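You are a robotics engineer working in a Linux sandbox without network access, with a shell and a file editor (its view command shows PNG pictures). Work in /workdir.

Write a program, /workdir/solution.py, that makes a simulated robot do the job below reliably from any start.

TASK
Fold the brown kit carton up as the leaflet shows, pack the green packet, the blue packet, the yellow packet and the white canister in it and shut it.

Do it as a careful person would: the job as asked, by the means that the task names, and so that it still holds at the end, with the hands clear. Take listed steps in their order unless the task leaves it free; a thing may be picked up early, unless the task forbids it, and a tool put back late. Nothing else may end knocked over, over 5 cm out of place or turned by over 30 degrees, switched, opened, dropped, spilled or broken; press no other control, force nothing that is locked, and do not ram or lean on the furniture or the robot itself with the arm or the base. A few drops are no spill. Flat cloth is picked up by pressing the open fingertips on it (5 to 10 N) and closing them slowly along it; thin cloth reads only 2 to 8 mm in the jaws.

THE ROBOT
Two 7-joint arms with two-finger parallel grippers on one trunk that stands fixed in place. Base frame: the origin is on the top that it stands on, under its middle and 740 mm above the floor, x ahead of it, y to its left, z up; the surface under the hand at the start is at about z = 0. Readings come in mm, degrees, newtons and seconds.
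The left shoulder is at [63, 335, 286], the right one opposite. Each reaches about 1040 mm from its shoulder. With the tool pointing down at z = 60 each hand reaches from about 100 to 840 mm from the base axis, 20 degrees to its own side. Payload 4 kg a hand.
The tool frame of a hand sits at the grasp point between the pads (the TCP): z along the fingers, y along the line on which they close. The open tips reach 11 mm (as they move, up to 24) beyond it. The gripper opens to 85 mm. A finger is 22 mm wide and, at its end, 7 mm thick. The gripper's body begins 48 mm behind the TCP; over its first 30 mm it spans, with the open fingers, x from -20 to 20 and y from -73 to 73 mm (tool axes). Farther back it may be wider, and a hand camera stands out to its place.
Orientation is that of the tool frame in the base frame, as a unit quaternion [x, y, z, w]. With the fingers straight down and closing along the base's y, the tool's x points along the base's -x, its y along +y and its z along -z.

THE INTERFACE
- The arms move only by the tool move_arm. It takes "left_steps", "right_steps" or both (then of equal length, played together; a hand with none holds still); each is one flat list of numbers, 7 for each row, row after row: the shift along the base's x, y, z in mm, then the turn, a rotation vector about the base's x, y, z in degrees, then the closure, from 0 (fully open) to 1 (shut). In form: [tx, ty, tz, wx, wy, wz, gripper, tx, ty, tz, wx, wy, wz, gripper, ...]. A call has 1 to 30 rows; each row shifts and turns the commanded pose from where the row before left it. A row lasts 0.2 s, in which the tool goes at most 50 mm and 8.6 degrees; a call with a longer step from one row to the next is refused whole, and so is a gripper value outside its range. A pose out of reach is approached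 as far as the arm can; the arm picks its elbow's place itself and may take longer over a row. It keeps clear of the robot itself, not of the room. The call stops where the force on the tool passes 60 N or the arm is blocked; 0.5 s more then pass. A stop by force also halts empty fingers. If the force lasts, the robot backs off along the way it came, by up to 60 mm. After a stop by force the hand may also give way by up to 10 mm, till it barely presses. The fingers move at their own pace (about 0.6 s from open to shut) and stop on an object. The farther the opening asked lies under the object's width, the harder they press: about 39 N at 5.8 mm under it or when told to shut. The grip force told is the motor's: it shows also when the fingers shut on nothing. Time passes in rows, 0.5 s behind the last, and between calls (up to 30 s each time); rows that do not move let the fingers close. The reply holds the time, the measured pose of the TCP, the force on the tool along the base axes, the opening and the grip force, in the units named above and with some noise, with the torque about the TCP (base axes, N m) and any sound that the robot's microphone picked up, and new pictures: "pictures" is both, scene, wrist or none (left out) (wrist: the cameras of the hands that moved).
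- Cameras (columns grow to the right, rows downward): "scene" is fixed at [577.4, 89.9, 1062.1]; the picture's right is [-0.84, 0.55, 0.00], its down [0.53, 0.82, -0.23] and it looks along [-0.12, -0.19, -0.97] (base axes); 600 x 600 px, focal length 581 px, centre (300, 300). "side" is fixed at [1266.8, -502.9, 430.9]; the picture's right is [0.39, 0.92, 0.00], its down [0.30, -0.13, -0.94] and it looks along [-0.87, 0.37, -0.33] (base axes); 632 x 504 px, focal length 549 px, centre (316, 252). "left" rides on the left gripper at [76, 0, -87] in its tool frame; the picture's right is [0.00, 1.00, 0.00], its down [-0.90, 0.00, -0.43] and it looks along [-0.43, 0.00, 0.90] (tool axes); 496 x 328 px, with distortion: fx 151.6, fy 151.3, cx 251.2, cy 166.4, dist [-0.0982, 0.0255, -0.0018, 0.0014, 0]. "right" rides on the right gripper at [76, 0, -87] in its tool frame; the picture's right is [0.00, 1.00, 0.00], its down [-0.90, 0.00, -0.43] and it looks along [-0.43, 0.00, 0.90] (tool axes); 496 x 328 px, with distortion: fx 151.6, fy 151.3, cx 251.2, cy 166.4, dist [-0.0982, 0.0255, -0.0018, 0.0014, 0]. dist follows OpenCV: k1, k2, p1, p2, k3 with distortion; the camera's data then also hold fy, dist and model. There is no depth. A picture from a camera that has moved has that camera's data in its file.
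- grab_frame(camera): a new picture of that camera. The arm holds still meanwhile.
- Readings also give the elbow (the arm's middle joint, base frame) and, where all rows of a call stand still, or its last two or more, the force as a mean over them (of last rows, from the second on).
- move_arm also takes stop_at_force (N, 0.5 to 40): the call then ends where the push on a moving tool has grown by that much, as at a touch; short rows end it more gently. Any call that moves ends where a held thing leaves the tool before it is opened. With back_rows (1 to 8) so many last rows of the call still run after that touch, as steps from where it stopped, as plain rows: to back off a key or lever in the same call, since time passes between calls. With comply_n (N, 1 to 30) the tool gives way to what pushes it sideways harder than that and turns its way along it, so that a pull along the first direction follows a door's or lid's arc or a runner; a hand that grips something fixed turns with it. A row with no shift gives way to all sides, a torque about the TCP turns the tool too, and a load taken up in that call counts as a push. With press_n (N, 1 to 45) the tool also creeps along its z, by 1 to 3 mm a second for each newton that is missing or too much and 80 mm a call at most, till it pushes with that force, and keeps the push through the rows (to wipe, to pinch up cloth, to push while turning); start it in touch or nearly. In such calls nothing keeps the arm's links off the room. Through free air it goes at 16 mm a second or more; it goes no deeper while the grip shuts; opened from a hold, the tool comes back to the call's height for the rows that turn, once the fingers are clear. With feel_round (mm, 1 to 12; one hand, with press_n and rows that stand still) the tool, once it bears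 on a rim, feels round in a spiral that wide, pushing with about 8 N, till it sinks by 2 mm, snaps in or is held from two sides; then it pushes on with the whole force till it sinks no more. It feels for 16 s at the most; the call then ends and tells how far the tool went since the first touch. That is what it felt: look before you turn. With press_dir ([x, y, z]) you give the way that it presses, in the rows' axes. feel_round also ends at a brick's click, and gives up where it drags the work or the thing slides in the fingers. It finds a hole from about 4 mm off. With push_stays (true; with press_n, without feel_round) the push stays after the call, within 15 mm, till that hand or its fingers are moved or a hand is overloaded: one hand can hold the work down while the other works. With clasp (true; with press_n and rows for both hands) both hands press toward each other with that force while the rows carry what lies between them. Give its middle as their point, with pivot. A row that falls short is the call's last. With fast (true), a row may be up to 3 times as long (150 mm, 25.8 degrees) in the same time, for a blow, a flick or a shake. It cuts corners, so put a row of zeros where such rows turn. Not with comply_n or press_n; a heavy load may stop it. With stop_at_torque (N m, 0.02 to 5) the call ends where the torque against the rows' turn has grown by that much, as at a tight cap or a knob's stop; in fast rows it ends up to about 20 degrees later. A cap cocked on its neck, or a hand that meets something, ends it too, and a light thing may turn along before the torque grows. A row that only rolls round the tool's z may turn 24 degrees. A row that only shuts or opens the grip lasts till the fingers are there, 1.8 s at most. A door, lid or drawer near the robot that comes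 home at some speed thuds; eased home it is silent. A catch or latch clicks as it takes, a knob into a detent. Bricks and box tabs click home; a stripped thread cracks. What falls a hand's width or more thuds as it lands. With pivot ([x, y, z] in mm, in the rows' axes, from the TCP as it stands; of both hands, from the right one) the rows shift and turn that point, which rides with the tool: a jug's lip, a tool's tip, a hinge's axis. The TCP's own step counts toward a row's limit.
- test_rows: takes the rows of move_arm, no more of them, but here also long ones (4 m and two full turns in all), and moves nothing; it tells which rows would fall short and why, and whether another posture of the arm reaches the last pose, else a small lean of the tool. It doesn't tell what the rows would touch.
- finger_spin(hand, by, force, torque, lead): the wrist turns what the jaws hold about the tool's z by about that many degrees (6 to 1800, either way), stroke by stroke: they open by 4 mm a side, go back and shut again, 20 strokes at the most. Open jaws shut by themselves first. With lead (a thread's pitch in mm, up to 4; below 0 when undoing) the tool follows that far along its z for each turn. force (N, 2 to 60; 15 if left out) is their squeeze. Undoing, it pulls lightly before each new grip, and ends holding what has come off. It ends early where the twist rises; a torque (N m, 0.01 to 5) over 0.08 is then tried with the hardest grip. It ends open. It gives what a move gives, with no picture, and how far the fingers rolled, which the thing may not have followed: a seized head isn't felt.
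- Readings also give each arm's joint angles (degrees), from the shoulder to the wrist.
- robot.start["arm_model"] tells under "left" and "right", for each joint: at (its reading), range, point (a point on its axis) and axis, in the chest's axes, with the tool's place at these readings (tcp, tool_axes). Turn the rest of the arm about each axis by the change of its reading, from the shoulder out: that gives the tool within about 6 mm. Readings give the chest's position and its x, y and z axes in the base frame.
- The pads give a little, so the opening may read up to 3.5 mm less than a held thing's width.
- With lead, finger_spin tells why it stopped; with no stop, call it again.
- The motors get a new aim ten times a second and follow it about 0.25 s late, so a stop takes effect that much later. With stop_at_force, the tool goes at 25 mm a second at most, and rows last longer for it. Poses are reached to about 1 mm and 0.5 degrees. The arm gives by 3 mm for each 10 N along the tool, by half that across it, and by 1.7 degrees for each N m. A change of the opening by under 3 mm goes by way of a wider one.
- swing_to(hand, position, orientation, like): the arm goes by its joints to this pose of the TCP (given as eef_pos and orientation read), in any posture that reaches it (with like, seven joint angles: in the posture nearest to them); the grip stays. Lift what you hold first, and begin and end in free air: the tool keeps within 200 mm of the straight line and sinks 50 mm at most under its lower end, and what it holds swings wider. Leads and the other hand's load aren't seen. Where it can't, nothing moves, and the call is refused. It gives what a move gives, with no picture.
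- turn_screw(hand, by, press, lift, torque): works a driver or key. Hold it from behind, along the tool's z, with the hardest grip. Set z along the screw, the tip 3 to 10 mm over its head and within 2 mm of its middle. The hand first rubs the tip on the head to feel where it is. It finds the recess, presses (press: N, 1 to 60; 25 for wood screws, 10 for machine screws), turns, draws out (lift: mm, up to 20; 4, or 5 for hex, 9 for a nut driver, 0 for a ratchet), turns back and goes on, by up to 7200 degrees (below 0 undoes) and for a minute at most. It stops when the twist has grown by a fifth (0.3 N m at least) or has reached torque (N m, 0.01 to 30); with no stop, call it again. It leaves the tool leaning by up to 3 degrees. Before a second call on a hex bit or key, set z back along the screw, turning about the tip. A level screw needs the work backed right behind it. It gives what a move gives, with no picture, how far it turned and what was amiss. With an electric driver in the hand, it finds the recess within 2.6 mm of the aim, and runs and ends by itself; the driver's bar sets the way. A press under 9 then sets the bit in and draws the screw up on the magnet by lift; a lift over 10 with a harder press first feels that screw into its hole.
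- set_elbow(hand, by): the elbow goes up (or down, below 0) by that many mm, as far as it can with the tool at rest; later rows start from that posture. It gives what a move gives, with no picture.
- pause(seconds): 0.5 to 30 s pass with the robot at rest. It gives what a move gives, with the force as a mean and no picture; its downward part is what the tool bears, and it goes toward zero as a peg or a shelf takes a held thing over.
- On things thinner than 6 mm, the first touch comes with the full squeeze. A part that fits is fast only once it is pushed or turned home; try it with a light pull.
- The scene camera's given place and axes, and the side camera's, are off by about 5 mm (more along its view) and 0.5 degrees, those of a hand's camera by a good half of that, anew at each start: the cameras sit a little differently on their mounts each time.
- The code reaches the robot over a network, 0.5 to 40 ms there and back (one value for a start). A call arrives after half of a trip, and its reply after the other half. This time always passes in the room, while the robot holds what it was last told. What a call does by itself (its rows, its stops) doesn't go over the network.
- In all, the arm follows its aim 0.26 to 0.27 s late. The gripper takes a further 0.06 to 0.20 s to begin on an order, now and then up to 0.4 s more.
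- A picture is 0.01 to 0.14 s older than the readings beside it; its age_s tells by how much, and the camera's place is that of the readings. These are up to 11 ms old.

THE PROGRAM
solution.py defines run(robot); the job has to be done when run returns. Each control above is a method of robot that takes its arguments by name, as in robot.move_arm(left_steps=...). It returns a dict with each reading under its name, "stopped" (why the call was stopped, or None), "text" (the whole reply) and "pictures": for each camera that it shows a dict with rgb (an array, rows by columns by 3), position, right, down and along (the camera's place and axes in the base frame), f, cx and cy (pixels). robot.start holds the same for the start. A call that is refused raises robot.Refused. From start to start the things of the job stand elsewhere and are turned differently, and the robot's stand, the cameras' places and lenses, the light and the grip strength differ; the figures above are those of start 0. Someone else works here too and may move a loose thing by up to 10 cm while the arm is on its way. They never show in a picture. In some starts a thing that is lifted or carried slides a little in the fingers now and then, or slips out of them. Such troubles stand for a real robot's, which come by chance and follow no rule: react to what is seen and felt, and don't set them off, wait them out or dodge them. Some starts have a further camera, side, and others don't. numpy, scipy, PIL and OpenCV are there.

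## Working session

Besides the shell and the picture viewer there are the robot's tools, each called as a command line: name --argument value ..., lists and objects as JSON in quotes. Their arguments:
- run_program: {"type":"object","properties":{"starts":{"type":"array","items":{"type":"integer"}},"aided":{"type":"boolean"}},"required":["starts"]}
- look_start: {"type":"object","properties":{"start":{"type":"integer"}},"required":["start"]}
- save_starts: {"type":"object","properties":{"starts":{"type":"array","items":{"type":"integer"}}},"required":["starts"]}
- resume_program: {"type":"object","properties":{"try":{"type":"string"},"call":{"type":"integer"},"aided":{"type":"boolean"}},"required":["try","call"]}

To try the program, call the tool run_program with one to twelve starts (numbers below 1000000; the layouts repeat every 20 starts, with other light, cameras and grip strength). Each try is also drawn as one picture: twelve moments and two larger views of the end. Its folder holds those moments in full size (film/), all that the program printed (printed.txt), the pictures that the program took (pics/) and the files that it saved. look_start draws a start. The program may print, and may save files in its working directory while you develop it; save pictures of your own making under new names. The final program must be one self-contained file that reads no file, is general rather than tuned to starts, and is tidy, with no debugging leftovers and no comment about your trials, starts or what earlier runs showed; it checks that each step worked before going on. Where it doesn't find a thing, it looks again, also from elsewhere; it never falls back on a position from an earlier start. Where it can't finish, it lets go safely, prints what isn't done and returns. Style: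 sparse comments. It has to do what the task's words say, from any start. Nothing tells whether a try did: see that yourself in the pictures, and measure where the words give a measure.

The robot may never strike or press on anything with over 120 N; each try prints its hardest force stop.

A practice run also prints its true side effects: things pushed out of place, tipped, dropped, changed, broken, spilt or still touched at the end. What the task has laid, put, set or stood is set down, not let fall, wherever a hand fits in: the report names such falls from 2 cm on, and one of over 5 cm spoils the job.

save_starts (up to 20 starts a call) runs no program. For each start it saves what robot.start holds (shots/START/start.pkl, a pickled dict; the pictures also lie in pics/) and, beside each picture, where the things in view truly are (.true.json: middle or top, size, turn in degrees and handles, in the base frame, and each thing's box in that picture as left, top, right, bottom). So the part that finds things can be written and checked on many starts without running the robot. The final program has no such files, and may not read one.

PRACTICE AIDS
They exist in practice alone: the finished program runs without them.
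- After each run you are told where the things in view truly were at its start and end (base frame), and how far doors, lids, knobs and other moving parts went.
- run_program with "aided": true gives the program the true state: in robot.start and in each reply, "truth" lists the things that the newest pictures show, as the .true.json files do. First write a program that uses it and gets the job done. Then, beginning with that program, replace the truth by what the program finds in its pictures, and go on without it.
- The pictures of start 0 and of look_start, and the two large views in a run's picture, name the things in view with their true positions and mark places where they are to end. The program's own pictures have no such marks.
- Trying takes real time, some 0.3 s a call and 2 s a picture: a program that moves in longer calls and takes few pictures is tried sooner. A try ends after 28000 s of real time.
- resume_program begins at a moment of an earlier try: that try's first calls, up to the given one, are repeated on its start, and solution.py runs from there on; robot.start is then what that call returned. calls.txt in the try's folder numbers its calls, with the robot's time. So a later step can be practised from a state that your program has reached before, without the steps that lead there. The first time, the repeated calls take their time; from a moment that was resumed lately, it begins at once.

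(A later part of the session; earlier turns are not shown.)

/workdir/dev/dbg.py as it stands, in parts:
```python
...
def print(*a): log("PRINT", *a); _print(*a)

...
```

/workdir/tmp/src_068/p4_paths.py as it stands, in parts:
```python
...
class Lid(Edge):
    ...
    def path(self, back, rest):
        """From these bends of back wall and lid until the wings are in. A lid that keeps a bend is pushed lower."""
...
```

View /workdir/tmp/m.png

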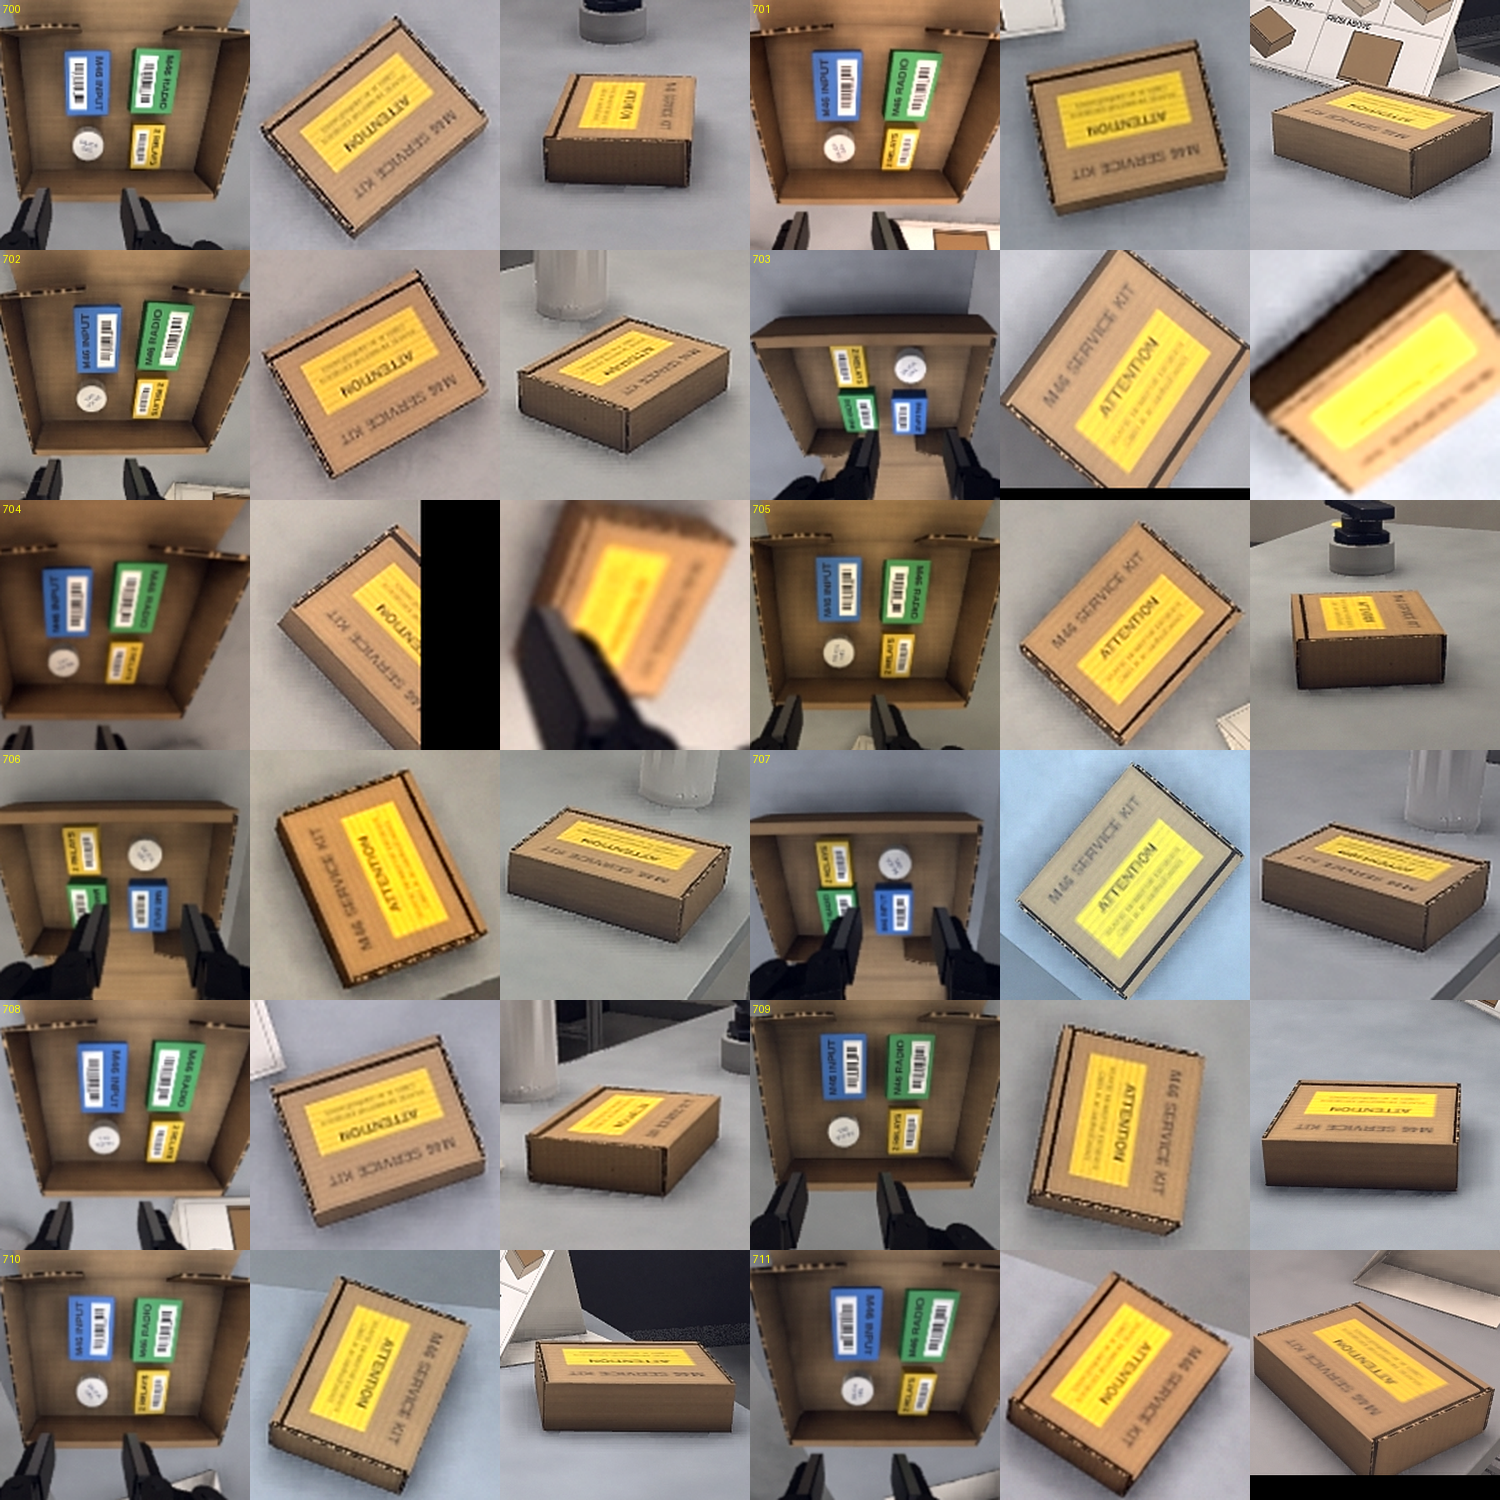

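run_program --starts '[712,713,714,715,716,717,718,719,720,721,723,724]'

```text
start 712: the program ran to its end; ended at 1049 s after 542 calls; force stops 0; side effects: none; picture: runs/070_start712/film.png
truly, at the start (base frame, mm): brown kit carton middle [335.0, -37.0, 2.0], turned 104.0 degrees; green packet middle [568.0, -134.0, 9.0], turned 37.0 degrees; brown kit carton inside top [333.0, -37.0, 3.0], turned 104.0 degrees; blue packet middle [621.0, -289.0, 9.0], turned 44.0 degrees; yellow packet middle [241.0, 208.0, 9.0], turned 68.0 degrees; white canister middle [179.0, 245.0, 9.0], turned -37.0 degrees; brown kit carton right front ear middle [401.0, 100.0, 2.0], turned to -0.0 degrees (shut 90.0, open 0.0); brown kit carton inner wall middle [482.0, 1.0, 2.0], turned to -0.0 degrees (shut 90.0, open 0.0); brown kit carton wall top middle [455.0, -6.0, 2.0], turned to -0.0 degrees (shut 90.0, open 0.0); brown kit carton right side middle [306.0, 76.0, 2.0], turned to 0.0 degrees (shut 90.0, open 0.0); brown kit carton front wall middle [428.0, -13.0, 2.0], turned to -0.0 degrees (shut 90.0, open 0.0); brown kit carton left front ear middle [458.0, -125.0, 2.0], turned to -0.0 degrees (shut 90.0, open 0.0); brown kit carton left side middle [364.0, -149.0, 2.0], turned to 0.0 degrees (shut 90.0, open 0.0); brown kit carton right back ear middle [214.0, 52.0, 2.0], turned to 0.0 degrees (shut 90.0, open 0.0); carton leaflet middle [450.0, -583.0, 133.0], turned 147.0 degrees; brown kit carton left back ear middle [271.0, -173.0, 2.0], turned to 0.0 degrees (shut 90.0, open 0.0)
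truly, at the end (base frame, mm): brown kit carton inside top [305.0, -231.0, 3.0], turned -31.0 degrees; carton leaflet middle [450.0, -583.0, 133.0], turned 147.0 degrees; brown kit carton wall top middle [269.0, -291.0, 51.0], turned to 88.3 degrees (shut 90.0, open 0.0); brown kit carton front wall middle [267.0, -294.0, 26.0], turned to 89.4 degrees (shut 90.0, open 0.0); brown kit carton inner wall middle [271.0, -288.0, 27.0], turned to 90.9 degrees (shut 90.0, open 0.0); brown kit carton right lid wing middle [381.0, -273.0, 31.0], turned to 87.8 degrees (shut 90.0, open 0.0); brown kit carton right side middle [383.0, -279.0, 26.0], turned to 89.4 degrees (shut 90.0, open 0.0)
truly, parts that move: brown kit carton right front ear turns from 90 (shut) to 0 (open) degrees: -0 at the start, -14.3 to 153.2 on the way, 89.6 at the end; brown kit carton inner wall turns from 90 (shut) to 0 (open) degrees: -0 at the start, -0.8 to 107.3 on the way, 90.9 at the end; brown kit carton wall top turns from 90 (shut) to 0 (open) degrees: -0 at the start, -0 to 97.6 on the way, 88.3 at the end; brown kit carton right side turns from 90 (shut) to 0 (open) degrees: 0 at the start, 0 to 141.4 on the way, 89.4 at the end; brown kit carton front wall turns from 90 (shut) to 0 (open) degrees: -0 at the start, -0 to 91.7 on the way, 89.4 at the end; brown kit carton left front ear turns from 90 (shut) to 0 (open) degrees: -0 at the start, -13.9 to 154.5 on the way, 89.6 at the end; brown kit carton left side turns from 90 (shut) to 0 (open) degrees: 0 at the start, 0 to 141.2 on the way, 89.2 at the end; brown kit carton right back ear turns from 90 (shut) to 0 (open) degrees: 0 at the start, -14.3 to 152.1 on the way, 89.4 at the end
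The carton is folded, packed and shut.

start 713: the program ran to its end; ended at 1179 s after 615 calls; force stops 0; side effects: none; picture: runs/070_start713/film.png
truly, at the start (base frame, mm): brown kit carton middle [252.0, -54.0, 2.0], turned 138.0 degrees; green packet middle [448.0, -158.0, 9.0], turned 150.0 degrees; brown kit carton inside top [251.0, -55.0, 3.0], turned 138.0 degrees; blue packet middle [369.0, -232.0, 9.0], turned 8.0 degrees; yellow packet middle [150.0, 125.0, 9.0], turned -68.0 degrees; white canister middle [41.0, 124.0, 9.0], turned 159.0 degrees; brown kit carton left side middle [338.0, -132.0, 2.0], turned to 0.0 degrees (shut 90.0, open 0.0); brown kit carton left front ear middle [403.0, -60.0, 2.0], turned to -0.0 degrees (shut 90.0, open 0.0); brown kit carton left back ear middle [273.0, -203.0, 2.0], turned to 0.0 degrees (shut 90.0, open 0.0); brown kit carton inner wall middle [353.0, 58.0, 2.0], turned to -0.0 degrees (shut 90.0, open 0.0); brown kit carton left lid wing middle [202.0, -266.0, 2.0], turned to 0.0 degrees (shut 90.0, open 0.0); brown kit carton wall top middle [335.0, 38.0, 2.0], turned to -0.0 degrees (shut 90.0, open 0.0); carton leaflet middle [294.0, -560.0, 133.0], turned 147.0 degrees; brown kit carton front wall middle [316.0, 17.0, 2.0], turned to -0.0 degrees (shut 90.0, open 0.0); brown kit carton back wall middle [187.0, -125.0, 2.0], turned to -0.0 degrees (shut 90.0, open 0.0); brown kit carton lid middle [126.0, -193.0, 2.0], turned to -0.0 degrees (shut 90.0, open 0.0)
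truly, at the end (base frame, mm): brown kit carton inside top [298.0, -268.0, 3.0], turned -29.0 degrees; carton leaflet middle [294.0, -560.0, 133.0], turned 147.0 degrees; brown kit carton wall top middle [264.0, -329.0, 50.0], turned to 91.2 degrees (shut 90.0, open 0.0); brown kit carton front wall middle [263.0, -332.0, 26.0], turned to 89.4 degrees (shut 90.0, open 0.0); brown kit carton inner wall middle [266.0, -326.0, 26.0], turned to 88.0 degrees (shut 90.0, open 0.0); brown kit carton lid flap middle [268.0, -322.0, 28.0], turned to 86.0 degrees (shut 90.0, open 0.0); brown kit carton right side middle [378.0, -314.0, 26.0], turned to 89.4 degrees (shut 90.0, open 0.0); brown kit carton lid middle [301.0, -263.0, 49.0], turned to 93.7 degrees (shut 90.0, open 0.0)
truly, parts that move: brown kit carton left side turns from 90 (shut) to 0 (open) degrees: 0 at the start, 0 to 140.6 on the way, 89.6 at the end; brown kit carton left front ear turns from 90 (shut) to 0 (open) degrees: -0 at the start, -12.7 to 152.9 on the way, 89.6 at the end; brown kit carton left back ear turns from 90 (shut) to 0 (open) degrees: 0 at the start, -12.7 to 152.9 on the way, 89.4 at the end; brown kit carton inner wall turns from 90 (shut) to 0 (open) degrees: -0 at the start, -0.7 to 102.5 on the way, 88 at the end; brown kit carton left lid wing turns from 90 (shut) to 0 (open) degrees: 0 at the start, 0 to 148.3 on the way, 87.8 at the end; brown kit carton wall top turns from 90 (shut) to 0 (open) degrees: -0 at the start, -0.2 to 96.7 on the way, 91.2 at the end; brown kit carton front wall turns from 90 (shut) to 0 (open) degrees: -0 at the start, -0 to 91.6 on the way, 89.4 at the end; brown kit carton back wall turns from 90 (shut) to 0 (open) degrees: -0 at the start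, -2.2 to 90.5 on the way, 87.5 at the end
Setback: the jaws did not get the white canister alone
The carton is folded, packed and shut.

start 714: the program ran to its end; ended at 1187 s after 600 calls; force stops 0; side effects: none; picture: runs/070_start714/film.png
truly, at the start (base frame, mm): brown kit carton middle [400.0, -47.0, 2.0], turned 136.0 degrees; green packet middle [517.0, -228.0, 9.0], turned -139.0 degrees; brown kit carton inside top [398.0, -48.0, 3.0], turned 136.0 degrees; blue packet middle [641.0, -100.0, 9.0], turned -75.0 degrees; yellow packet middle [206.0, 100.0, 9.0], turned -24.0 degrees; white canister middle [158.0, -12.0, 9.0], turned -52.0 degrees; carton leaflet middle [500.0, -474.0, 133.0], turned 147.0 degrees; brown kit carton right front ear middle [384.0, 103.0, 2.0], turned to -0.0 degrees (shut 90.0, open 0.0); brown kit carton inner wall middle [505.0, 62.0, 2.0], turned to -0.0 degrees (shut 90.0, open 0.0); brown kit carton wall top middle [486.0, 42.0, 2.0], turned to -0.0 degrees (shut 90.0, open 0.0); brown kit carton front wall middle [466.0, 22.0, 2.0], turned to -0.0 degrees (shut 90.0, open 0.0); brown kit carton left back ear middle [417.0, -197.0, 2.0], turned to 0.0 degrees (shut 90.0, open 0.0); brown kit carton right side middle [316.0, 33.0, 2.0], turned to 0.0 degrees (shut 90.0, open 0.0); brown kit carton left lid wing middle [344.0, -257.0, 2.0], turned to 0.0 degrees (shut 90.0, open 0.0); brown kit carton left front ear middle [551.0, -57.0, 2.0], turned to -0.0 degrees (shut 90.0, open 0.0); brown kit carton left side middle [483.0, -128.0, 2.0], turned to 0.0 degrees (shut 90.0, open 0.0)
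truly, at the end (base frame, mm): carton leaflet middle [500.0, -474.0, 133.0], turned 147.0 degrees
truly, parts that move: brown kit carton right front ear turns from 90 (shut) to 0 (open) degrees: -0 at the start, -17.3 to 153.2 on the way, 89.6 at the end; brown kit carton inner wall turns from 90 (shut) to 0 (open) degrees: -0 at the start, -1.6 to 110.8 on the way, 88.7 at the end; brown kit carton wall top turns from 90 (shut) to 0 (open) degrees: -0 at the start, -0 to 97.1 on the way, 90.5 at the end; brown kit carton front wall turns from 90 (shut) to 0 (open) degrees: -0 at the start, -0 to 91.5 on the way, 89.4 at the end; brown kit carton left back ear turns from 90 (shut) to 0 (open) degrees: 0 at the start, -11.1 to 156.3 on the way, 89.4 at the end; brown kit carton right side turns from 90 (shut) to 0 (open) degrees: 0 at the start, 0 to 142.3 on the way, 89.4 at the end; brown kit carton left lid wing turns from 90 (shut) to 0 (open) degrees: 0 at the start, 0 to 146.1 on the way, 87.8 at the end; brown kit carton left front ear turns from 90 (shut) to 0 (open) degrees: -0 at the start, -11.1 to 152.8 on the way, 89.6 at the end
The carton is folded, packed and shut.

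start 715: the program ran to its end; ended at 1324 s after 693 calls; force stops 0; side effects: none; picture: runs/070_start715/film.png
truly, at the start (base frame, mm): brown kit carton middle [239.0, -58.0, 2.0], turned 114.0 degrees; green packet middle [384.0, -219.0, 9.0], turned 151.0 degrees; brown kit carton inside top [238.0, -59.0, 3.0], turned 114.0 degrees; blue packet middle [481.0, -187.0, 9.0], turned 171.0 degrees; yellow packet middle [72.0, 70.0, 9.0], turned -3.0 degrees; white canister middle [116.0, 140.0, 9.0], turned -48.0 degrees; carton leaflet middle [317.0, -525.0, 133.0], turned 135.0 degrees; brown kit carton inner wall middle [378.0, 3.0, 2.0], turned to -0.0 degrees (shut 90.0, open 0.0); brown kit carton wall top middle [353.0, -8.0, 2.0], turned to -0.0 degrees (shut 90.0, open 0.0); brown kit carton right front ear middle [281.0, 87.0, 2.0], turned to -0.0 degrees (shut 90.0, open 0.0); brown kit carton front wall middle [327.0, -19.0, 2.0], turned to -0.0 degrees (shut 90.0, open 0.0); brown kit carton left side middle [287.0, -164.0, 2.0], turned to 0.0 degrees (shut 90.0, open 0.0); brown kit carton left front ear middle [375.0, -125.0, 2.0], turned to -0.0 degrees (shut 90.0, open 0.0); brown kit carton left back ear middle [199.0, -203.0, 2.0], turned to 0.0 degrees (shut 90.0, open 0.0); brown kit carton right side middle [192.0, 48.0, 2.0], turned to 0.0 degrees (shut 90.0, open 0.0)
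truly, at the end (base frame, mm): carton leaflet middle [317.0, -525.0, 133.0], turned 135.0 degrees; brown kit carton wall top middle [254.0, -240.0, 51.0], turned to 88.0 degrees (shut 90.0, open 0.0)
truly, parts that move: brown kit carton inner wall turns from 90 (shut) to 0 (open) degrees: -0 at the start, -1.6 to 110.3 on the way, 91.2 at the end; brown kit carton wall top turns from 90 (shut) to 0 (open) degrees: -0 at the start, -0.1 to 97.7 on the way, 88 at the end; brown kit carton right front ear turns from 90 (shut) to 0 (open) degrees: -0 at the start, -19.6 to 152.8 on the way, 89.6 at the end; brown kit carton front wall turns from 90 (shut) to 0 (open) degrees: -0 at the start, -0 to 91.2 on the way, 89.4 at the end; brown kit carton left side turns from 90 (shut) to 0 (open) degrees: 0 at the start, 0 to 140.5 on the way, 89.2 at the end; brown kit carton left front ear turns from 90 (shut) to 0 (open) degrees: -0 at the start, -12.5 to 154.1 on the way, 89.6 at the end; brown kit carton left back ear turns from 90 (shut) to 0 (open) degrees: 0 at the start, -12.4 to 153 on the way, 89.4 at the end; brown kit carton right side turns from 90 (shut) to 0 (open) degrees: 0 at the start, 0 to 143.1 on the way, 89.4 at the end
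Setback: the jaws did not get the green packet alone
Setback: the white canister slipped out
The carton is folded, packed and shut.

start 716: the program ran to its end; ended at 1190 s after 603 calls; force stops 0; side effects: none; picture: runs/070_start716/film.png
truly, at the start (base frame, mm): brown kit carton middle [303.0, -81.0, 2.0], turned 99.0 degrees; green packet middle [385.0, -257.0, 9.0], turned 14.0 degrees; brown kit carton inside top [301.0, -82.0, 3.0], turned 99.0 degrees; blue packet middle [534.0, -268.0, 9.0], turned -32.0 degrees; yellow packet middle [206.0, 107.0, 9.0], turned 170.0 degrees; white canister middle [39.0, 81.0, 9.0], turned -114.0 degrees; brown kit carton right front ear middle [381.0, 49.0, 2.0], turned to -0.0 degrees (shut 90.0, open 0.0); brown kit carton inner wall middle [452.0, -58.0, 2.0], turned to -0.0 degrees (shut 90.0, open 0.0); brown kit carton wall top middle [425.0, -62.0, 2.0], turned to -0.0 degrees (shut 90.0, open 0.0); carton leaflet middle [377.0, -514.0, 133.0], turned 146.0 degrees; brown kit carton front wall middle [398.0, -66.0, 2.0], turned to -0.0 degrees (shut 90.0, open 0.0); brown kit carton right side middle [285.0, 34.0, 2.0], turned to 0.0 degrees (shut 90.0, open 0.0); brown kit carton left front ear middle [417.0, -181.0, 2.0], turned to -0.0 degrees (shut 90.0, open 0.0); brown kit carton right back ear middle [190.0, 18.0, 2.0], turned to 0.0 degrees (shut 90.0, open 0.0); brown kit carton left side middle [321.0, -196.0, 2.0], turned to 0.0 degrees (shut 90.0, open 0.0); brown kit carton back wall middle [208.0, -96.0, 2.0], turned to -0.0 degrees (shut 90.0, open 0.0)
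truly, at the end (base frame, mm): carton leaflet middle [377.0, -514.0, 133.0], turned 146.0 degrees; brown kit carton wall top middle [301.0, -251.0, 51.0], turned to 88.3 degrees (shut 90.0, open 0.0)
truly, parts that move: brown kit carton right front ear turns from 90 (shut) to 0 (open) degrees: -0 at the start, -17.4 to 153.3 on the way, 89.6 at the end; brown kit carton inner wall turns from 90 (shut) to 0 (open) degrees: -0 at the start, -0.8 to 110.2 on the way, 90.9 at the end; brown kit carton wall top turns from 90 (shut) to 0 (open) degrees: -0 at the start, -0 to 97.8 on the way, 88.3 at the end; brown kit carton front wall turns from 90 (shut) to 0 (open) degrees: -0 at the start, -0 to 91.6 on the way, 89.4 at the end; brown kit carton right side turns from 90 (shut) to 0 (open) degrees: 0 at the start, 0 to 142.3 on the way, 89.3 at the end; brown kit carton left front ear turns from 90 (shut) to 0 (open) degrees: -0 at the start, -14.5 to 152.6 on the way, 89.6 at the end; brown kit carton right back ear turns from 90 (shut) to 0 (open) degrees: 0 at the start, -17.3 to 151.7 on the way, 89.4 at the end; brown kit carton left side turns from 90 (shut) to 0 (open) degrees: 0 at the start, 0 to 141.5 on the way, 89.3 at the end
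Setback: the jaws did not get the yellow packet alone
The carton is folded, packed and shut.

start 717: the program ran to its end; ended at 1304 s after 651 calls; force stops 0; side effects: none; picture: runs/070_start717/film.png
truly, at the start (base frame, mm): brown kit carton middle [269.0, -285.0, 2.0], turned 93.0 degrees; green packet middle [212.0, -477.0, 9.0], turned -148.0 degrees; brown kit carton inside top [267.0, -285.0, 3.0], turned 93.0 degrees; blue packet middle [299.0, -514.0, 9.0], turned 91.0 degrees; yellow packet middle [242.0, 63.0, 9.0], turned -104.0 degrees; white canister middle [232.0, -64.0, 9.0], turned -151.0 degrees; brown kit carton right front ear middle [361.0, -164.0, 2.0], turned to -0.0 degrees (shut 90.0, open 0.0); brown kit carton inner wall middle [420.0, -278.0, 2.0], turned to -0.0 degrees (shut 90.0, open 0.0); brown kit carton wall top middle [393.0, -279.0, 2.0], turned to -0.0 degrees (shut 90.0, open 0.0); brown kit carton front wall middle [365.0, -280.0, 2.0], turned to -0.0 degrees (shut 90.0, open 0.0); brown kit carton left front ear middle [372.0, -396.0, 2.0], turned to -0.0 degrees (shut 90.0, open 0.0); brown kit carton right side middle [264.0, -169.0, 2.0], turned to 0.0 degrees (shut 90.0, open 0.0); brown kit carton left side middle [274.0, -401.0, 2.0], turned to 0.0 degrees (shut 90.0, open 0.0); brown kit carton left back ear middle [179.0, -405.0, 2.0], turned to 0.0 degrees (shut 90.0, open 0.0)
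truly, at the end (base frame, mm): brown kit carton inside top [266.0, -305.0, 3.0], turned -30.0 degrees; brown kit carton wall top middle [231.0, -366.0, 51.0], turned to 88.0 degrees (shut 90.0, open 0.0); brown kit carton front wall middle [230.0, -369.0, 26.0], turned to 89.4 degrees (shut 90.0, open 0.0); brown kit carton right side middle [345.0, -352.0, 26.0], turned to 89.4 degrees (shut 90.0, open 0.0); brown kit carton lid flap middle [236.0, -359.0, 29.0], turned to 86.3 degrees (shut 90.0, open 0.0); brown kit carton inner wall middle [233.0, -363.0, 27.0], turned to 91.1 degrees (shut 90.0, open 0.0); brown kit carton lid middle [269.0, -301.0, 50.0], turned to 93.3 degrees (shut 90.0, open 0.0)
truly, parts that move: brown kit carton right front ear turns from 90 (shut) to 0 (open) degrees: -0 at the start, -14.5 to 155.7 on the way, 89.6 at the end; brown kit carton inner wall turns from 90 (shut) to 0 (open) degrees: -0 at the start, -1 to 107.9 on the way, 91.1 at the end; brown kit carton wall top turns from 90 (shut) to 0 (open) degrees: -0 at the start, -1.4 to 97.4 on the way, 88 at the end; brown kit carton front wall turns from 90 (shut) to 0 (open) degrees: -0 at the start, -0 to 91.9 on the way, 89.4 at the end; brown kit carton left front ear turns from 90 (shut) to 0 (open) degrees: -0 at the start, -10.7 to 154.2 on the way, 89.6 at the end; brown kit carton right side turns from 90 (shut) to 0 (open) degrees: 0 at the start, 0 to 141.5 on the way, 89.4 at the end; brown kit carton left side turns from 90 (shut) to 0 (open) degrees: 0 at the start, 0 to 139.7 on the way, 89.2 at the end; brown kit carton left back ear turns from 90 (shut) to 0 (open) degrees: 0 at the start, -10.6 to 152.7 on the way, 89.4 at the end
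Setback: the arm fell short
Setback: the jaws did not get the white canister alone
The carton is folded, packed and shut.

start 718: the program ran to its end; ended at 1142 s after 588 calls; force stops 0; side effects: none; picture: runs/070_start718/film.png
truly, at the start (base frame, mm): brown kit carton middle [407.0, -48.0, 2.0], turned 129.0 degrees; green packet middle [557.0, -217.0, 9.0], turned 176.0 degrees; brown kit carton inside top [405.0, -49.0, 3.0], turned 129.0 degrees; blue packet middle [603.0, -136.0, 9.0], turned -126.0 degrees; yellow packet middle [189.0, 29.0, 9.0], turned -33.0 degrees; white canister middle [191.0, 183.0, 9.0], turned 89.0 degrees; brown kit carton left back ear middle [405.0, -198.0, 2.0], turned to 0.0 degrees (shut 90.0, open 0.0); brown kit carton left side middle [480.0, -138.0, 2.0], turned to 0.0 degrees (shut 90.0, open 0.0); brown kit carton left lid wing middle [325.0, -249.0, 2.0], turned to 0.0 degrees (shut 90.0, open 0.0); brown kit carton right front ear middle [410.0, 104.0, 2.0], turned to -0.0 degrees (shut 90.0, open 0.0); brown kit carton wall top middle [503.0, 30.0, 2.0], turned to -0.0 degrees (shut 90.0, open 0.0); brown kit carton inner wall middle [525.0, 48.0, 2.0], turned to -0.0 degrees (shut 90.0, open 0.0); brown kit carton front wall middle [482.0, 13.0, 2.0], turned to -0.0 degrees (shut 90.0, open 0.0); brown kit carton right side middle [334.0, 43.0, 2.0], turned to 0.0 degrees (shut 90.0, open 0.0); carton leaflet middle [439.0, -549.0, 133.0], turned 152.0 degrees; brown kit carton left front ear middle [555.0, -77.0, 2.0], turned to -0.0 degrees (shut 90.0, open 0.0)
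truly, at the end (base frame, mm): brown kit carton inside top [372.0, -190.0, 3.0], turned -30.0 degrees; carton leaflet middle [439.0, -549.0, 133.0], turned 152.0 degrees; brown kit carton wall top middle [337.0, -251.0, 51.0], turned to 88.5 degrees (shut 90.0, open 0.0)
truly, parts that move: brown kit carton left back ear turns from 90 (shut) to 0 (open) degrees: 0 at the start, -11.2 to 152.9 on the way, 89.4 at the end; brown kit carton left side turns from 90 (shut) to 0 (open) degrees: 0 at the start, 0 to 139.9 on the way, 89.2 at the end; brown kit carton left lid wing turns from 90 (shut) to 0 (open) degrees: 0 at the start, 0 to 145.7 on the way, 87.8 at the end; brown kit carton right front ear turns from 90 (shut) to 0 (open) degrees: -0 at the start, -18.5 to 154 on the way, 89.6 at the end; brown kit carton wall top turns from 90 (shut) to 0 (open) degrees: -0 at the start, -0 to 97.5 on the way, 88.5 at the end; brown kit carton inner wall turns from 90 (shut) to 0 (open) degrees: -0 at the start, -0.7 to 107.5 on the way, 90.7 at the end; brown kit carton front wall turns from 90 (shut) to 0 (open) degrees: -0 at the start, -0 to 91.3 on the way, 89.4 at the end; brown kit carton right side turns from 90 (shut) to 0 (open) degrees: 0 at the start, 0 to 142.7 on the way, 89.4 at the end
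Setback: the jaws did not get the yellow packet alone
The carton is folded, packed and shut.

start 719: the program ran to its end; ended at 1181 s after 626 calls; force stops 0; side effects: none; picture: runs/070_start719/film.png
truly, at the start (base frame, mm): brown kit carton middle [243.0, 40.0, 2.0], turned 99.0 degrees; green packet middle [574.0, -141.0, 9.0], turned 48.0 degrees; brown kit carton inside top [242.0, 40.0, 3.0], turned 99.0 degrees; blue packet middle [429.0, -265.0, 9.0], turned 14.0 degrees; yellow packet middle [131.0, 224.0, 9.0], turned -128.0 degrees; white canister middle [207.0, 295.0, 9.0], turned -145.0 degrees; brown kit carton left front ear middle [357.0, -60.0, 2.0], turned to -0.0 degrees (shut 90.0, open 0.0); brown kit carton left side middle [261.0, -75.0, 2.0], turned to 0.0 degrees (shut 90.0, open 0.0); brown kit carton inner wall middle [393.0, 63.0, 2.0], turned to -0.0 degrees (shut 90.0, open 0.0); brown kit carton wall top middle [366.0, 59.0, 2.0], turned to -0.0 degrees (shut 90.0, open 0.0); brown kit carton front wall middle [339.0, 54.0, 2.0], turned to -0.0 degrees (shut 90.0, open 0.0); brown kit carton left back ear middle [166.0, -89.0, 2.0], turned to 0.0 degrees (shut 90.0, open 0.0); brown kit carton right front ear middle [322.0, 169.0, 2.0], turned to -0.0 degrees (shut 90.0, open 0.0); carton leaflet middle [363.0, -499.0, 133.0], turned 147.0 degrees; brown kit carton back wall middle [148.0, 26.0, 2.0], turned to -0.0 degrees (shut 90.0, open 0.0); brown kit carton right side middle [226.0, 155.0, 2.0], turned to 0.0 degrees (shut 90.0, open 0.0)
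truly, at the end (base frame, mm): carton leaflet middle [363.0, -499.0, 133.0], turned 147.0 degrees; brown kit carton wall top middle [307.0, -254.0, 51.0], turned to 87.1 degrees (shut 90.0, open 0.0)
truly, parts that move: brown kit carton left front ear turns from 90 (shut) to 0 (open) degrees: -0 at the start, -13.6 to 154.7 on the way, 89.6 at the end; brown kit carton left side turns from 90 (shut) to 0 (open) degrees: 0 at the start, 0 to 141.1 on the way, 89.1 at the end; brown kit carton inner wall turns from 90 (shut) to 0 (open) degrees: -0 at the start, -0.9 to 107.7 on the way, 92.1 at the end; brown kit carton wall top turns from 90 (shut) to 0 (open) degrees: -0 at the start, -0.1 to 96.6 on the way, 87.1 at the end; brown kit carton front wall turns from 90 (shut) to 0 (open) degrees: -0 at the start, -0 to 91.1 on the way, 89.4 at the end; brown kit carton left back ear turns from 90 (shut) to 0 (open) degrees: 0 at the start, -13.6 to 153.8 on the way, 89.4 at the end; brown kit carton right front ear turns from 90 (shut) to 0 (open) degrees: -0 at the start, -16.8 to 153 on the way, 89.6 at the end; brown kit carton back wall turns from 90 (shut) to 0 (open) degrees: -0 at the start, -0.1 to 90.5 on the way, 87.4 at the end
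Setback: the jaws did not get the white canister alone
The carton is folded, packed and shut.

start 720: the program ran to its end; ended at 1140 s after 593 calls; force stops 0; side effects: none; picture: runs/070_start720/film.png
truly, at the start (base frame, mm): brown kit carton middle [366.0, -76.0, 2.0], turned 119.0 degrees; green packet middle [631.0, -161.0, 9.0], turned -58.0 degrees; brown kit carton inside top [365.0, -77.0, 3.0], turned 119.0 degrees; blue packet middle [534.0, -259.0, 9.0], turned -150.0 degrees; yellow packet middle [137.0, 8.0, 9.0], turned -48.0 degrees; white canister middle [191.0, 129.0, 9.0], turned -45.0 degrees; carton leaflet middle [444.0, -523.0, 133.0], turned 140.0 degrees; brown kit carton right front ear middle [396.0, 73.0, 2.0], turned to -0.0 degrees (shut 90.0, open 0.0); brown kit carton inner wall middle [499.0, -3.0, 2.0], turned to -0.0 degrees (shut 90.0, open 0.0); brown kit carton wall top middle [475.0, -16.0, 2.0], turned to -0.0 degrees (shut 90.0, open 0.0); brown kit carton front wall middle [451.0, -30.0, 2.0], turned to -0.0 degrees (shut 90.0, open 0.0); brown kit carton right side middle [310.0, 26.0, 2.0], turned to 0.0 degrees (shut 90.0, open 0.0); brown kit carton left side middle [422.0, -178.0, 2.0], turned to 0.0 degrees (shut 90.0, open 0.0); brown kit carton left back ear middle [338.0, -224.0, 2.0], turned to 0.0 degrees (shut 90.0, open 0.0); brown kit carton right back ear middle [226.0, -21.0, 2.0], turned to 0.0 degrees (shut 90.0, open 0.0); brown kit carton left front ear middle [508.0, -131.0, 2.0], turned to -0.0 degrees (shut 90.0, open 0.0)
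truly, at the end (base frame, mm): carton leaflet middle [444.0, -523.0, 133.0], turned 140.0 degrees
truly, parts that move: brown kit carton right front ear turns from 90 (shut) to 0 (open) degrees: -0 at the start, -14.2 to 153 on the way, 89.6 at the end; brown kit carton inner wall turns from 90 (shut) to 0 (open) degrees: -0 at the start, -0.6 to 108 on the way, 91.2 at the end; brown kit carton wall top turns from 90 (shut) to 0 (open) degrees: -0 at the start, -0.1 to 97 on the way, 87.9 at the end; brown kit carton front wall turns from 90 (shut) to 0 (open) degrees: -0 at the start, -0 to 92.1 on the way, 89.4 at the end; brown kit carton right side turns from 90 (shut) to 0 (open) degrees: 0 at the start, 0 to 141.4 on the way, 89.3 at the end; brown kit carton left side turns from 90 (shut) to 0 (open) degrees: 0 at the start, 0 to 140.6 on the way, 89.2 at the end; brown kit carton left back ear turns from 90 (shut) to 0 (open) degrees: 0 at the start, -12.6 to 152.2 on the way, 89.4 at the end; brown kit carton right back ear turns from 90 (shut) to 0 (open) degrees: 0 at the start, -14.2 to 152.8 on the way, 89.4 at the end
Setback: the jaws did not get the green packet alone
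The carton is folded, packed and shut.

start 721: the program ran to its end; ended at 1150 s after 582 calls; force stops 0; side effects: none; picture: runs/070_start721/film.png
truly, at the start (base frame, mm): brown kit carton middle [340.0, -9.0, 2.0], turned 149.0 degrees; green packet middle [499.0, -160.0, 9.0], turned 100.0 degrees; brown kit carton inside top [339.0, -10.0, 3.0], turned 149.0 degrees; blue packet middle [413.0, -251.0, 9.0], turned 84.0 degrees; yellow packet middle [169.0, 115.0, 9.0], turned 28.0 degrees; white canister middle [66.0, 56.0, 9.0], turned 82.0 degrees; carton leaflet middle [424.0, -530.0, 133.0], turned 145.0 degrees; brown kit carton inner wall middle [419.0, 121.0, 2.0], turned to -0.0 degrees (shut 90.0, open 0.0); brown kit carton wall top middle [405.0, 97.0, 2.0], turned to -0.0 degrees (shut 90.0, open 0.0); brown kit carton front wall middle [390.0, 74.0, 2.0], turned to -0.0 degrees (shut 90.0, open 0.0); brown kit carton left front ear middle [490.0, 14.0, 2.0], turned to -0.0 degrees (shut 90.0, open 0.0); brown kit carton right front ear middle [292.0, 135.0, 2.0], turned to -0.0 degrees (shut 90.0, open 0.0); brown kit carton left lid wing middle [331.0, -226.0, 2.0], turned to 0.0 degrees (shut 90.0, open 0.0); brown kit carton left back ear middle [389.0, -151.0, 2.0], turned to 0.0 degrees (shut 90.0, open 0.0); brown kit carton left side middle [439.0, -69.0, 2.0], turned to 0.0 degrees (shut 90.0, open 0.0); brown kit carton right side middle [241.0, 52.0, 2.0], turned to 0.0 degrees (shut 90.0, open 0.0)
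truly, at the end (base frame, mm): carton leaflet middle [424.0, -530.0, 133.0], turned 145.0 degrees; brown kit carton wall top middle [307.0, -249.0, 51.0], turned to 86.1 degrees (shut 90.0, open 0.0)
truly, parts that move: brown kit carton inner wall turns from 90 (shut) to 0 (open) degrees: -0 at the start, -0.7 to 107.6 on the way, 93 at the end; brown kit carton wall top turns from 90 (shut) to 0 (open) degrees: -0 at the start, -0.1 to 96.2 on the way, 86.1 at the end; brown kit carton front wall turns from 90 (shut) to 0 (open) degrees: -0 at the start, -0 to 92.4 on the way, 89.4 at the end; brown kit carton left front ear turns from 90 (shut) to 0 (open) degrees: -0 at the start, -8.6 to 152.9 on the way, 89.6 at the end; brown kit carton right front ear turns from 90 (shut) to 0 (open) degrees: -0 at the start, -16.8 to 153.8 on the way, 89.6 at the end; brown kit carton left lid wing turns from 90 (shut) to 0 (open) degrees: 0 at the start, 0 to 146.6 on the way, 87.7 at the end; brown kit carton left back ear turns from 90 (shut) to 0 (open) degrees: 0 at the start, -8.6 to 153.1 on the way, 89.4 at the end; brown kit carton left side turns from 90 (shut) to 0 (open) degrees: 0 at the start, 0 to 138.7 on the way, 89.1 at the end
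The carton is folded, packed and shut.

start 723: the program ran to its end; ended at 1394 s after 717 calls; force stops 0; side effects: none; picture: runs/070_start723/film.png
truly, at the start (base frame, mm): brown kit carton middle [258.0, -338.0, 2.0], turned 62.0 degrees; green packet middle [325.0, -636.0, 9.0], turned -26.0 degrees; brown kit carton inside top [257.0, -337.0, 3.0], turned 62.0 degrees; blue packet middle [169.0, -624.0, 9.0], turned 34.0 degrees; yellow packet middle [324.0, -75.0, 9.0], turned -63.0 degrees; white canister middle [308.0, -170.0, 9.0], turned -74.0 degrees; brown kit carton left front ear middle [289.0, -486.0, 2.0], turned to -0.0 degrees (shut 90.0, open 0.0); brown kit carton inner wall middle [392.0, -410.0, 2.0], turned to -0.0 degrees (shut 90.0, open 0.0); brown kit carton wall top middle [368.0, -397.0, 2.0], turned to -0.0 degrees (shut 90.0, open 0.0); brown kit carton front wall middle [343.0, -384.0, 2.0], turned to -0.0 degrees (shut 90.0, open 0.0); brown kit carton left side middle [203.0, -440.0, 2.0], turned to 0.0 degrees (shut 90.0, open 0.0); brown kit carton right side middle [314.0, -236.0, 2.0], turned to 0.0 degrees (shut 90.0, open 0.0); brown kit carton right back ear middle [230.0, -190.0, 2.0], turned to 0.0 degrees (shut 90.0, open 0.0); brown kit carton right front ear middle [399.0, -282.0, 2.0], turned to -0.0 degrees (shut 90.0, open 0.0); brown kit carton right lid wing middle [141.0, -154.0, 2.0], turned to 0.0 degrees (shut 90.0, open 0.0)
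truly, at the end (base frame, mm): 
truly, parts that move: brown kit carton left front ear turns from 90 (shut) to 0 (open) degrees: -0 at the start, -14.5 to 152.8 on the way, 89.6 at the end; brown kit carton inner wall turns from 90 (shut) to 0 (open) degrees: -0 at the start, -0.8 to 108.5 on the way, 91.1 at the end; brown kit carton wall top turns from 90 (shut) to 0 (open) degrees: -0 at the start, -0 to 92.5 on the way, 88.1 at the end; brown kit carton front wall turns from 90 (shut) to 0 (open) degrees: -0 at the start, -0.1 to 91.9 on the way, 89.4 at the end; brown kit carton left side turns from 90 (shut) to 0 (open) degrees: 0 at the start, 0 to 141.5 on the way, 89.3 at the end; brown kit carton right side turns from 90 (shut) to 0 (open) degrees: 0 at the start, 0 to 140.9 on the way, 89.3 at the end; brown kit carton right back ear turns from 90 (shut) to 0 (open) degrees: 0 at the start, -13.2 to 154.5 on the way, 89.4 at the end; brown kit carton right front ear turns from 90 (shut) to 0 (open) degrees: -0 at the start, -13.2 to 152.3 on the way, 89.6 at the end
The carton is folded, packed and shut.

start 724: the program ran to its end; ended at 1333 s after 719 calls; force stops 0; side effects: none; picture: runs/070_start724/film.png
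truly, at the start (base frame, mm): brown kit carton middle [237.0, -229.0, 2.0], turned 59.0 degrees; green packet middle [311.0, -458.0, 9.0], turned -121.0 degrees; brown kit carton inside top [236.0, -228.0, 3.0], turned 59.0 degrees; blue packet middle [177.0, -436.0, 9.0], turned -70.0 degrees; yellow packet middle [297.0, -19.0, 9.0], turned 155.0 degrees; white canister middle [273.0, 42.0, 9.0], turned 87.0 degrees; brown kit carton right side middle [297.0, -130.0, 2.0], turned to 0.0 degrees (shut 90.0, open 0.0); brown kit carton right front ear middle [380.0, -180.0, 2.0], turned to -0.0 degrees (shut 90.0, open 0.0); brown kit carton right back ear middle [215.0, -81.0, 2.0], turned to 0.0 degrees (shut 90.0, open 0.0); brown kit carton right lid wing middle [128.0, -41.0, 2.0], turned to 0.0 degrees (shut 90.0, open 0.0); brown kit carton front wall middle [320.0, -279.0, 2.0], turned to -0.0 degrees (shut 90.0, open 0.0); brown kit carton back wall middle [155.0, -180.0, 2.0], turned to -0.0 degrees (shut 90.0, open 0.0); brown kit carton wall top middle [344.0, -293.0, 2.0], turned to -0.0 degrees (shut 90.0, open 0.0); brown kit carton inner wall middle [367.0, -307.0, 2.0], turned to -0.0 degrees (shut 90.0, open 0.0); brown kit carton left front ear middle [261.0, -379.0, 2.0], turned to -0.0 degrees (shut 90.0, open 0.0); brown kit carton lid middle [76.0, -133.0, 2.0], turned to -0.0 degrees (shut 90.0, open 0.0)
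truly, at the end (base frame, mm): brown kit carton wall top middle [267.0, 291.0, 50.0], turned to 91.2 degrees (shut 90.0, open 0.0); brown kit carton front wall middle [266.0, 294.0, 26.0], turned to 89.4 degrees (shut 90.0, open 0.0); brown kit carton inner wall middle [269.0, 288.0, 26.0], turned to 88.0 degrees (shut 90.0, open 0.0); brown kit carton left side middle [381.0, 277.0, 26.0], turned to 89.5 degrees (shut 90.0, open 0.0)
truly, parts that move: brown kit carton right side turns from 90 (shut) to 0 (open) degrees: 0 at the start, 0 to 140.8 on the way, 89.6 at the end; brown kit carton right front ear turns from 90 (shut) to 0 (open) degrees: -0 at the start, -13 to 154.3 on the way, 89.6 at the end; brown kit carton right back ear turns from 90 (shut) to 0 (open) degrees: 0 at the start, -13 to 152.6 on the way, 89.4 at the end; brown kit carton right lid wing turns from 90 (shut) to 0 (open) degrees: 0 at the start, 0 to 148 on the way, 87.8 at the end; brown kit carton front wall turns from 90 (shut) to 0 (open) degrees: -0 at the start, -0 to 91.4 on the way, 89.4 at the end; brown kit carton back wall turns from 90 (shut) to 0 (open) degrees: -0 at the start, -2.4 to 90.5 on the way, 87.5 at the end; brown kit carton wall top turns from 90 (shut) to 0 (open) degrees: -0 at the start, -0 to 96 on the way, 91.2 at the end; brown kit carton inner wall turns from 90 (shut) to 0 (open) degrees: -0 at the start, -0.8 to 103.6 on the way, 88 at the end
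Setback: the jaws did not get the blue packet alone
The carton is folded, packed and shut.
```

```bash
cd /workdir && python3 dev/sheet.py 70 && cmp solution.py runs/070_start724/solution.py && cmp solution.py runs/069_start700/solution.py && echo same; grep -h Setback runs/069_*/printed.txt runs/070_*/printed.txt | sed -E 's/(green|blue|yellow) packet|white canister/THING/' | sort | uniq -c; grep -l "did not get" runs/069_*/printed.txt runs/070_*/printed.txt | wc -l; grep -l "slipped" runs/069_*/printed.txt runs/070_*/printed.txt; ls tmp | grep -i -E "leaf" ; ls pics start0/pics | head -40
```

```text
same
      1 Setback: swing_to was refused: it found no way there; nothing moved
      3 Setback: the THING slipped out
      1 Setback: the arm fell short
     14 Setback: the jaws did not get the THING alone
14
runs/069_start709/printed.txt
runs/069_start710/printed.txt
runs/070_start715/printed.txt
leaf.pkl
pics:

start0/pics:
000_left.json
000_left.png
000_right.json
000_right.png
000_scene.json
000_scene.png
000_side.json
000_side.png
```

View /workdir/tmp/m.png

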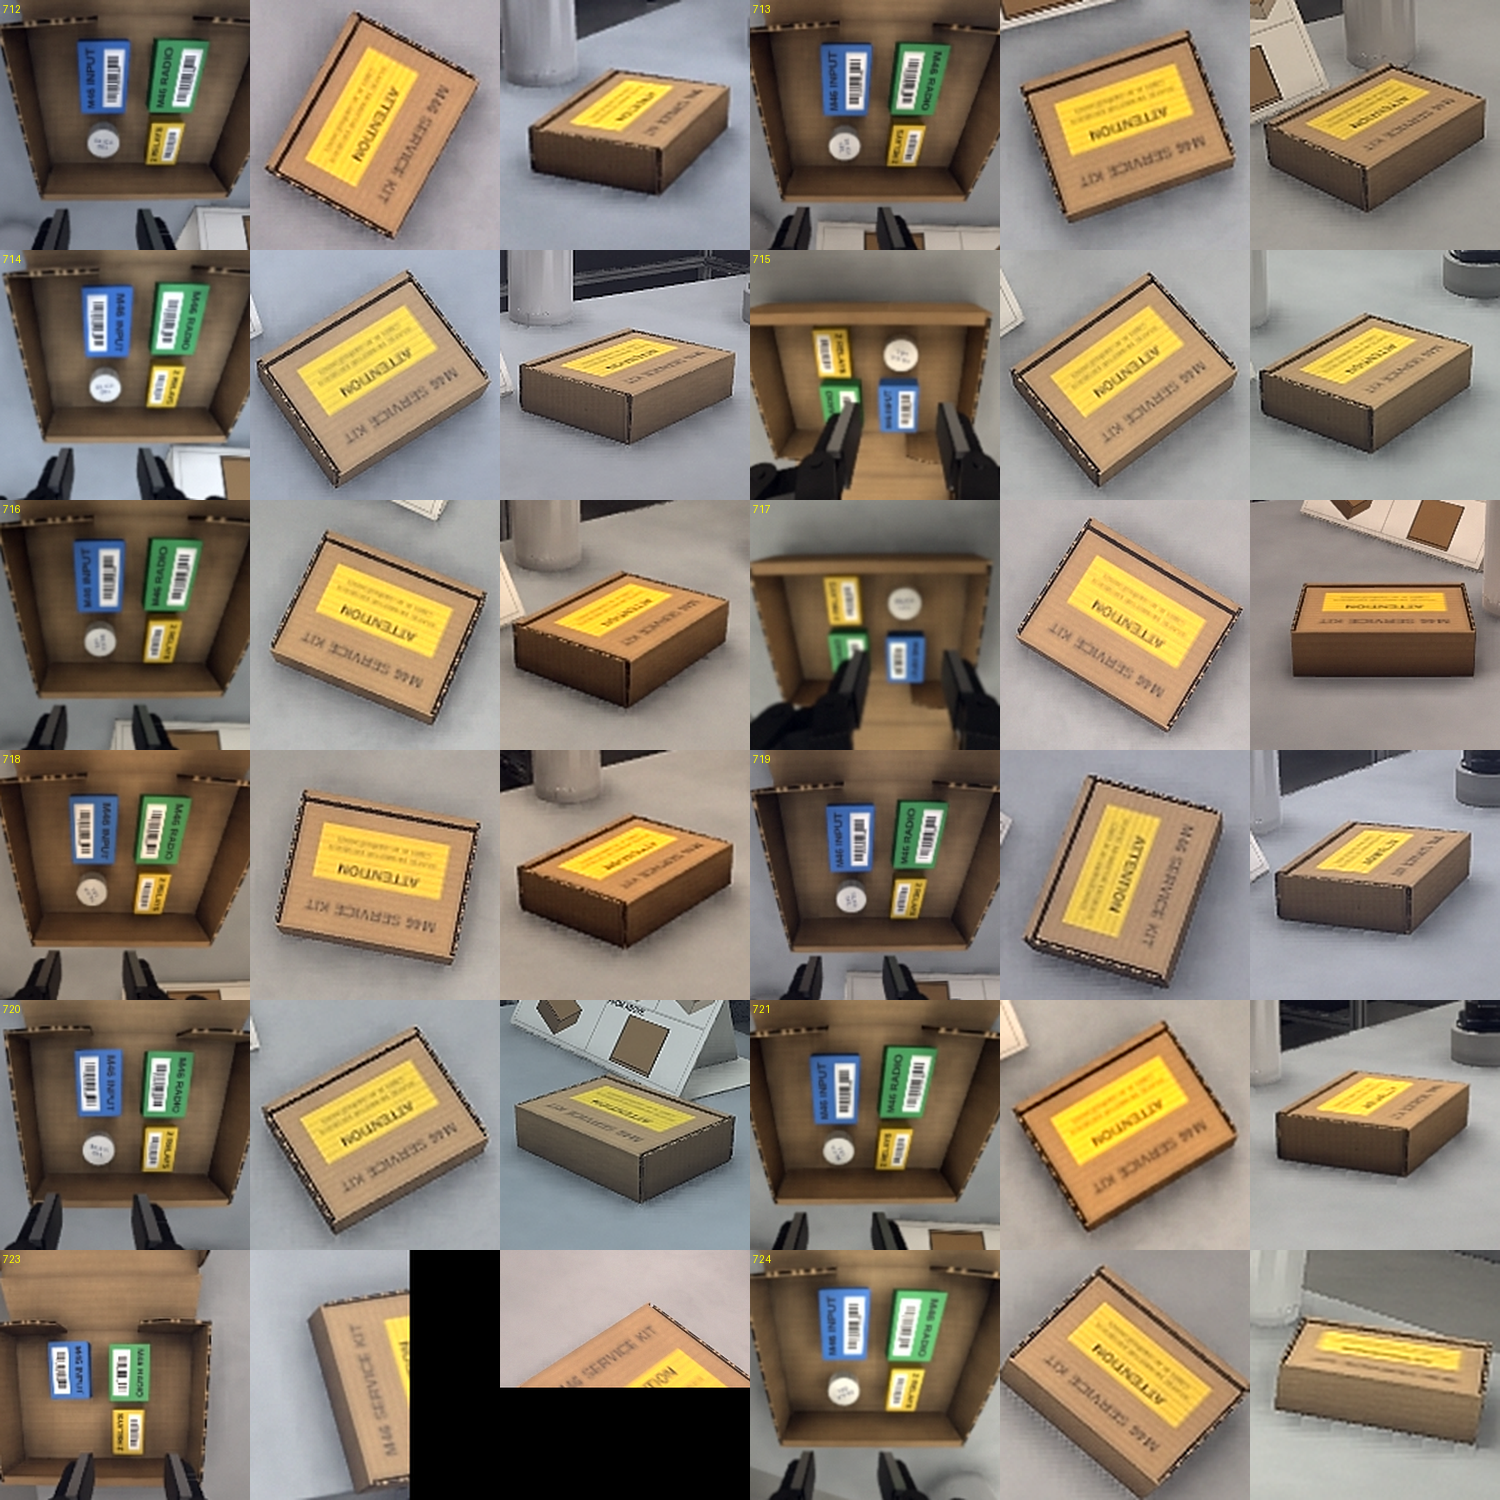

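```bash
cd /workdir && python3 - <<'E'
import glob,os
from PIL import Image,ImageDraw
d='runs/070_start723'
fs=sorted(glob.glob(d+'/pics/*.png'),key=lambda f:int(os.path.basename(f).split('_')[0]))
print([os.path.basename(f) for f in fs[-30:]])
sel=[f for f in fs[-26:] if 'left' in f or 'right' in f][-12:]
W=Image.new('RGB',(496*3,328*4))
for k,f in enumerate(sel):
    im=Image.open(f).convert('RGB'); ImageDraw.Draw(im).text((4,4),os.path.basename(f),fill=(255,0,0)); W.paste(im,(496*(k%3),328*(k//3)))
W.save('tmp/m723.png')
E
ls runs/070_start723/film
```

```text
['670_scene.png', '671_right.png', '672_left.png', '673_side.png', '677_scene.png', '678_right.png', '679_left.png', '680_side.png', '689_left.png', '690_scene.png', '692_scene.png', '693_right.png', '694_left.png', '695_side.png', '698_scene.png', '699_right.png', '700_left.png', '701_side.png', '711_right.png', '712_scene.png', '717_left.png', '718_scene.png', '722_scene.png', '723_right.png', '724_left.png', '725_side.png', '747_scene.png', '748_right.png', '749_left.png', '750_side.png']
00_0s.png
01_211s.png
02_540s.png
03_697s.png
04_897s.png
05_994s.png
06_1085s.png
07_1203s.png
08_1255s.png
09_1290s.png
10_1332s.png
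11_1394s.png
```

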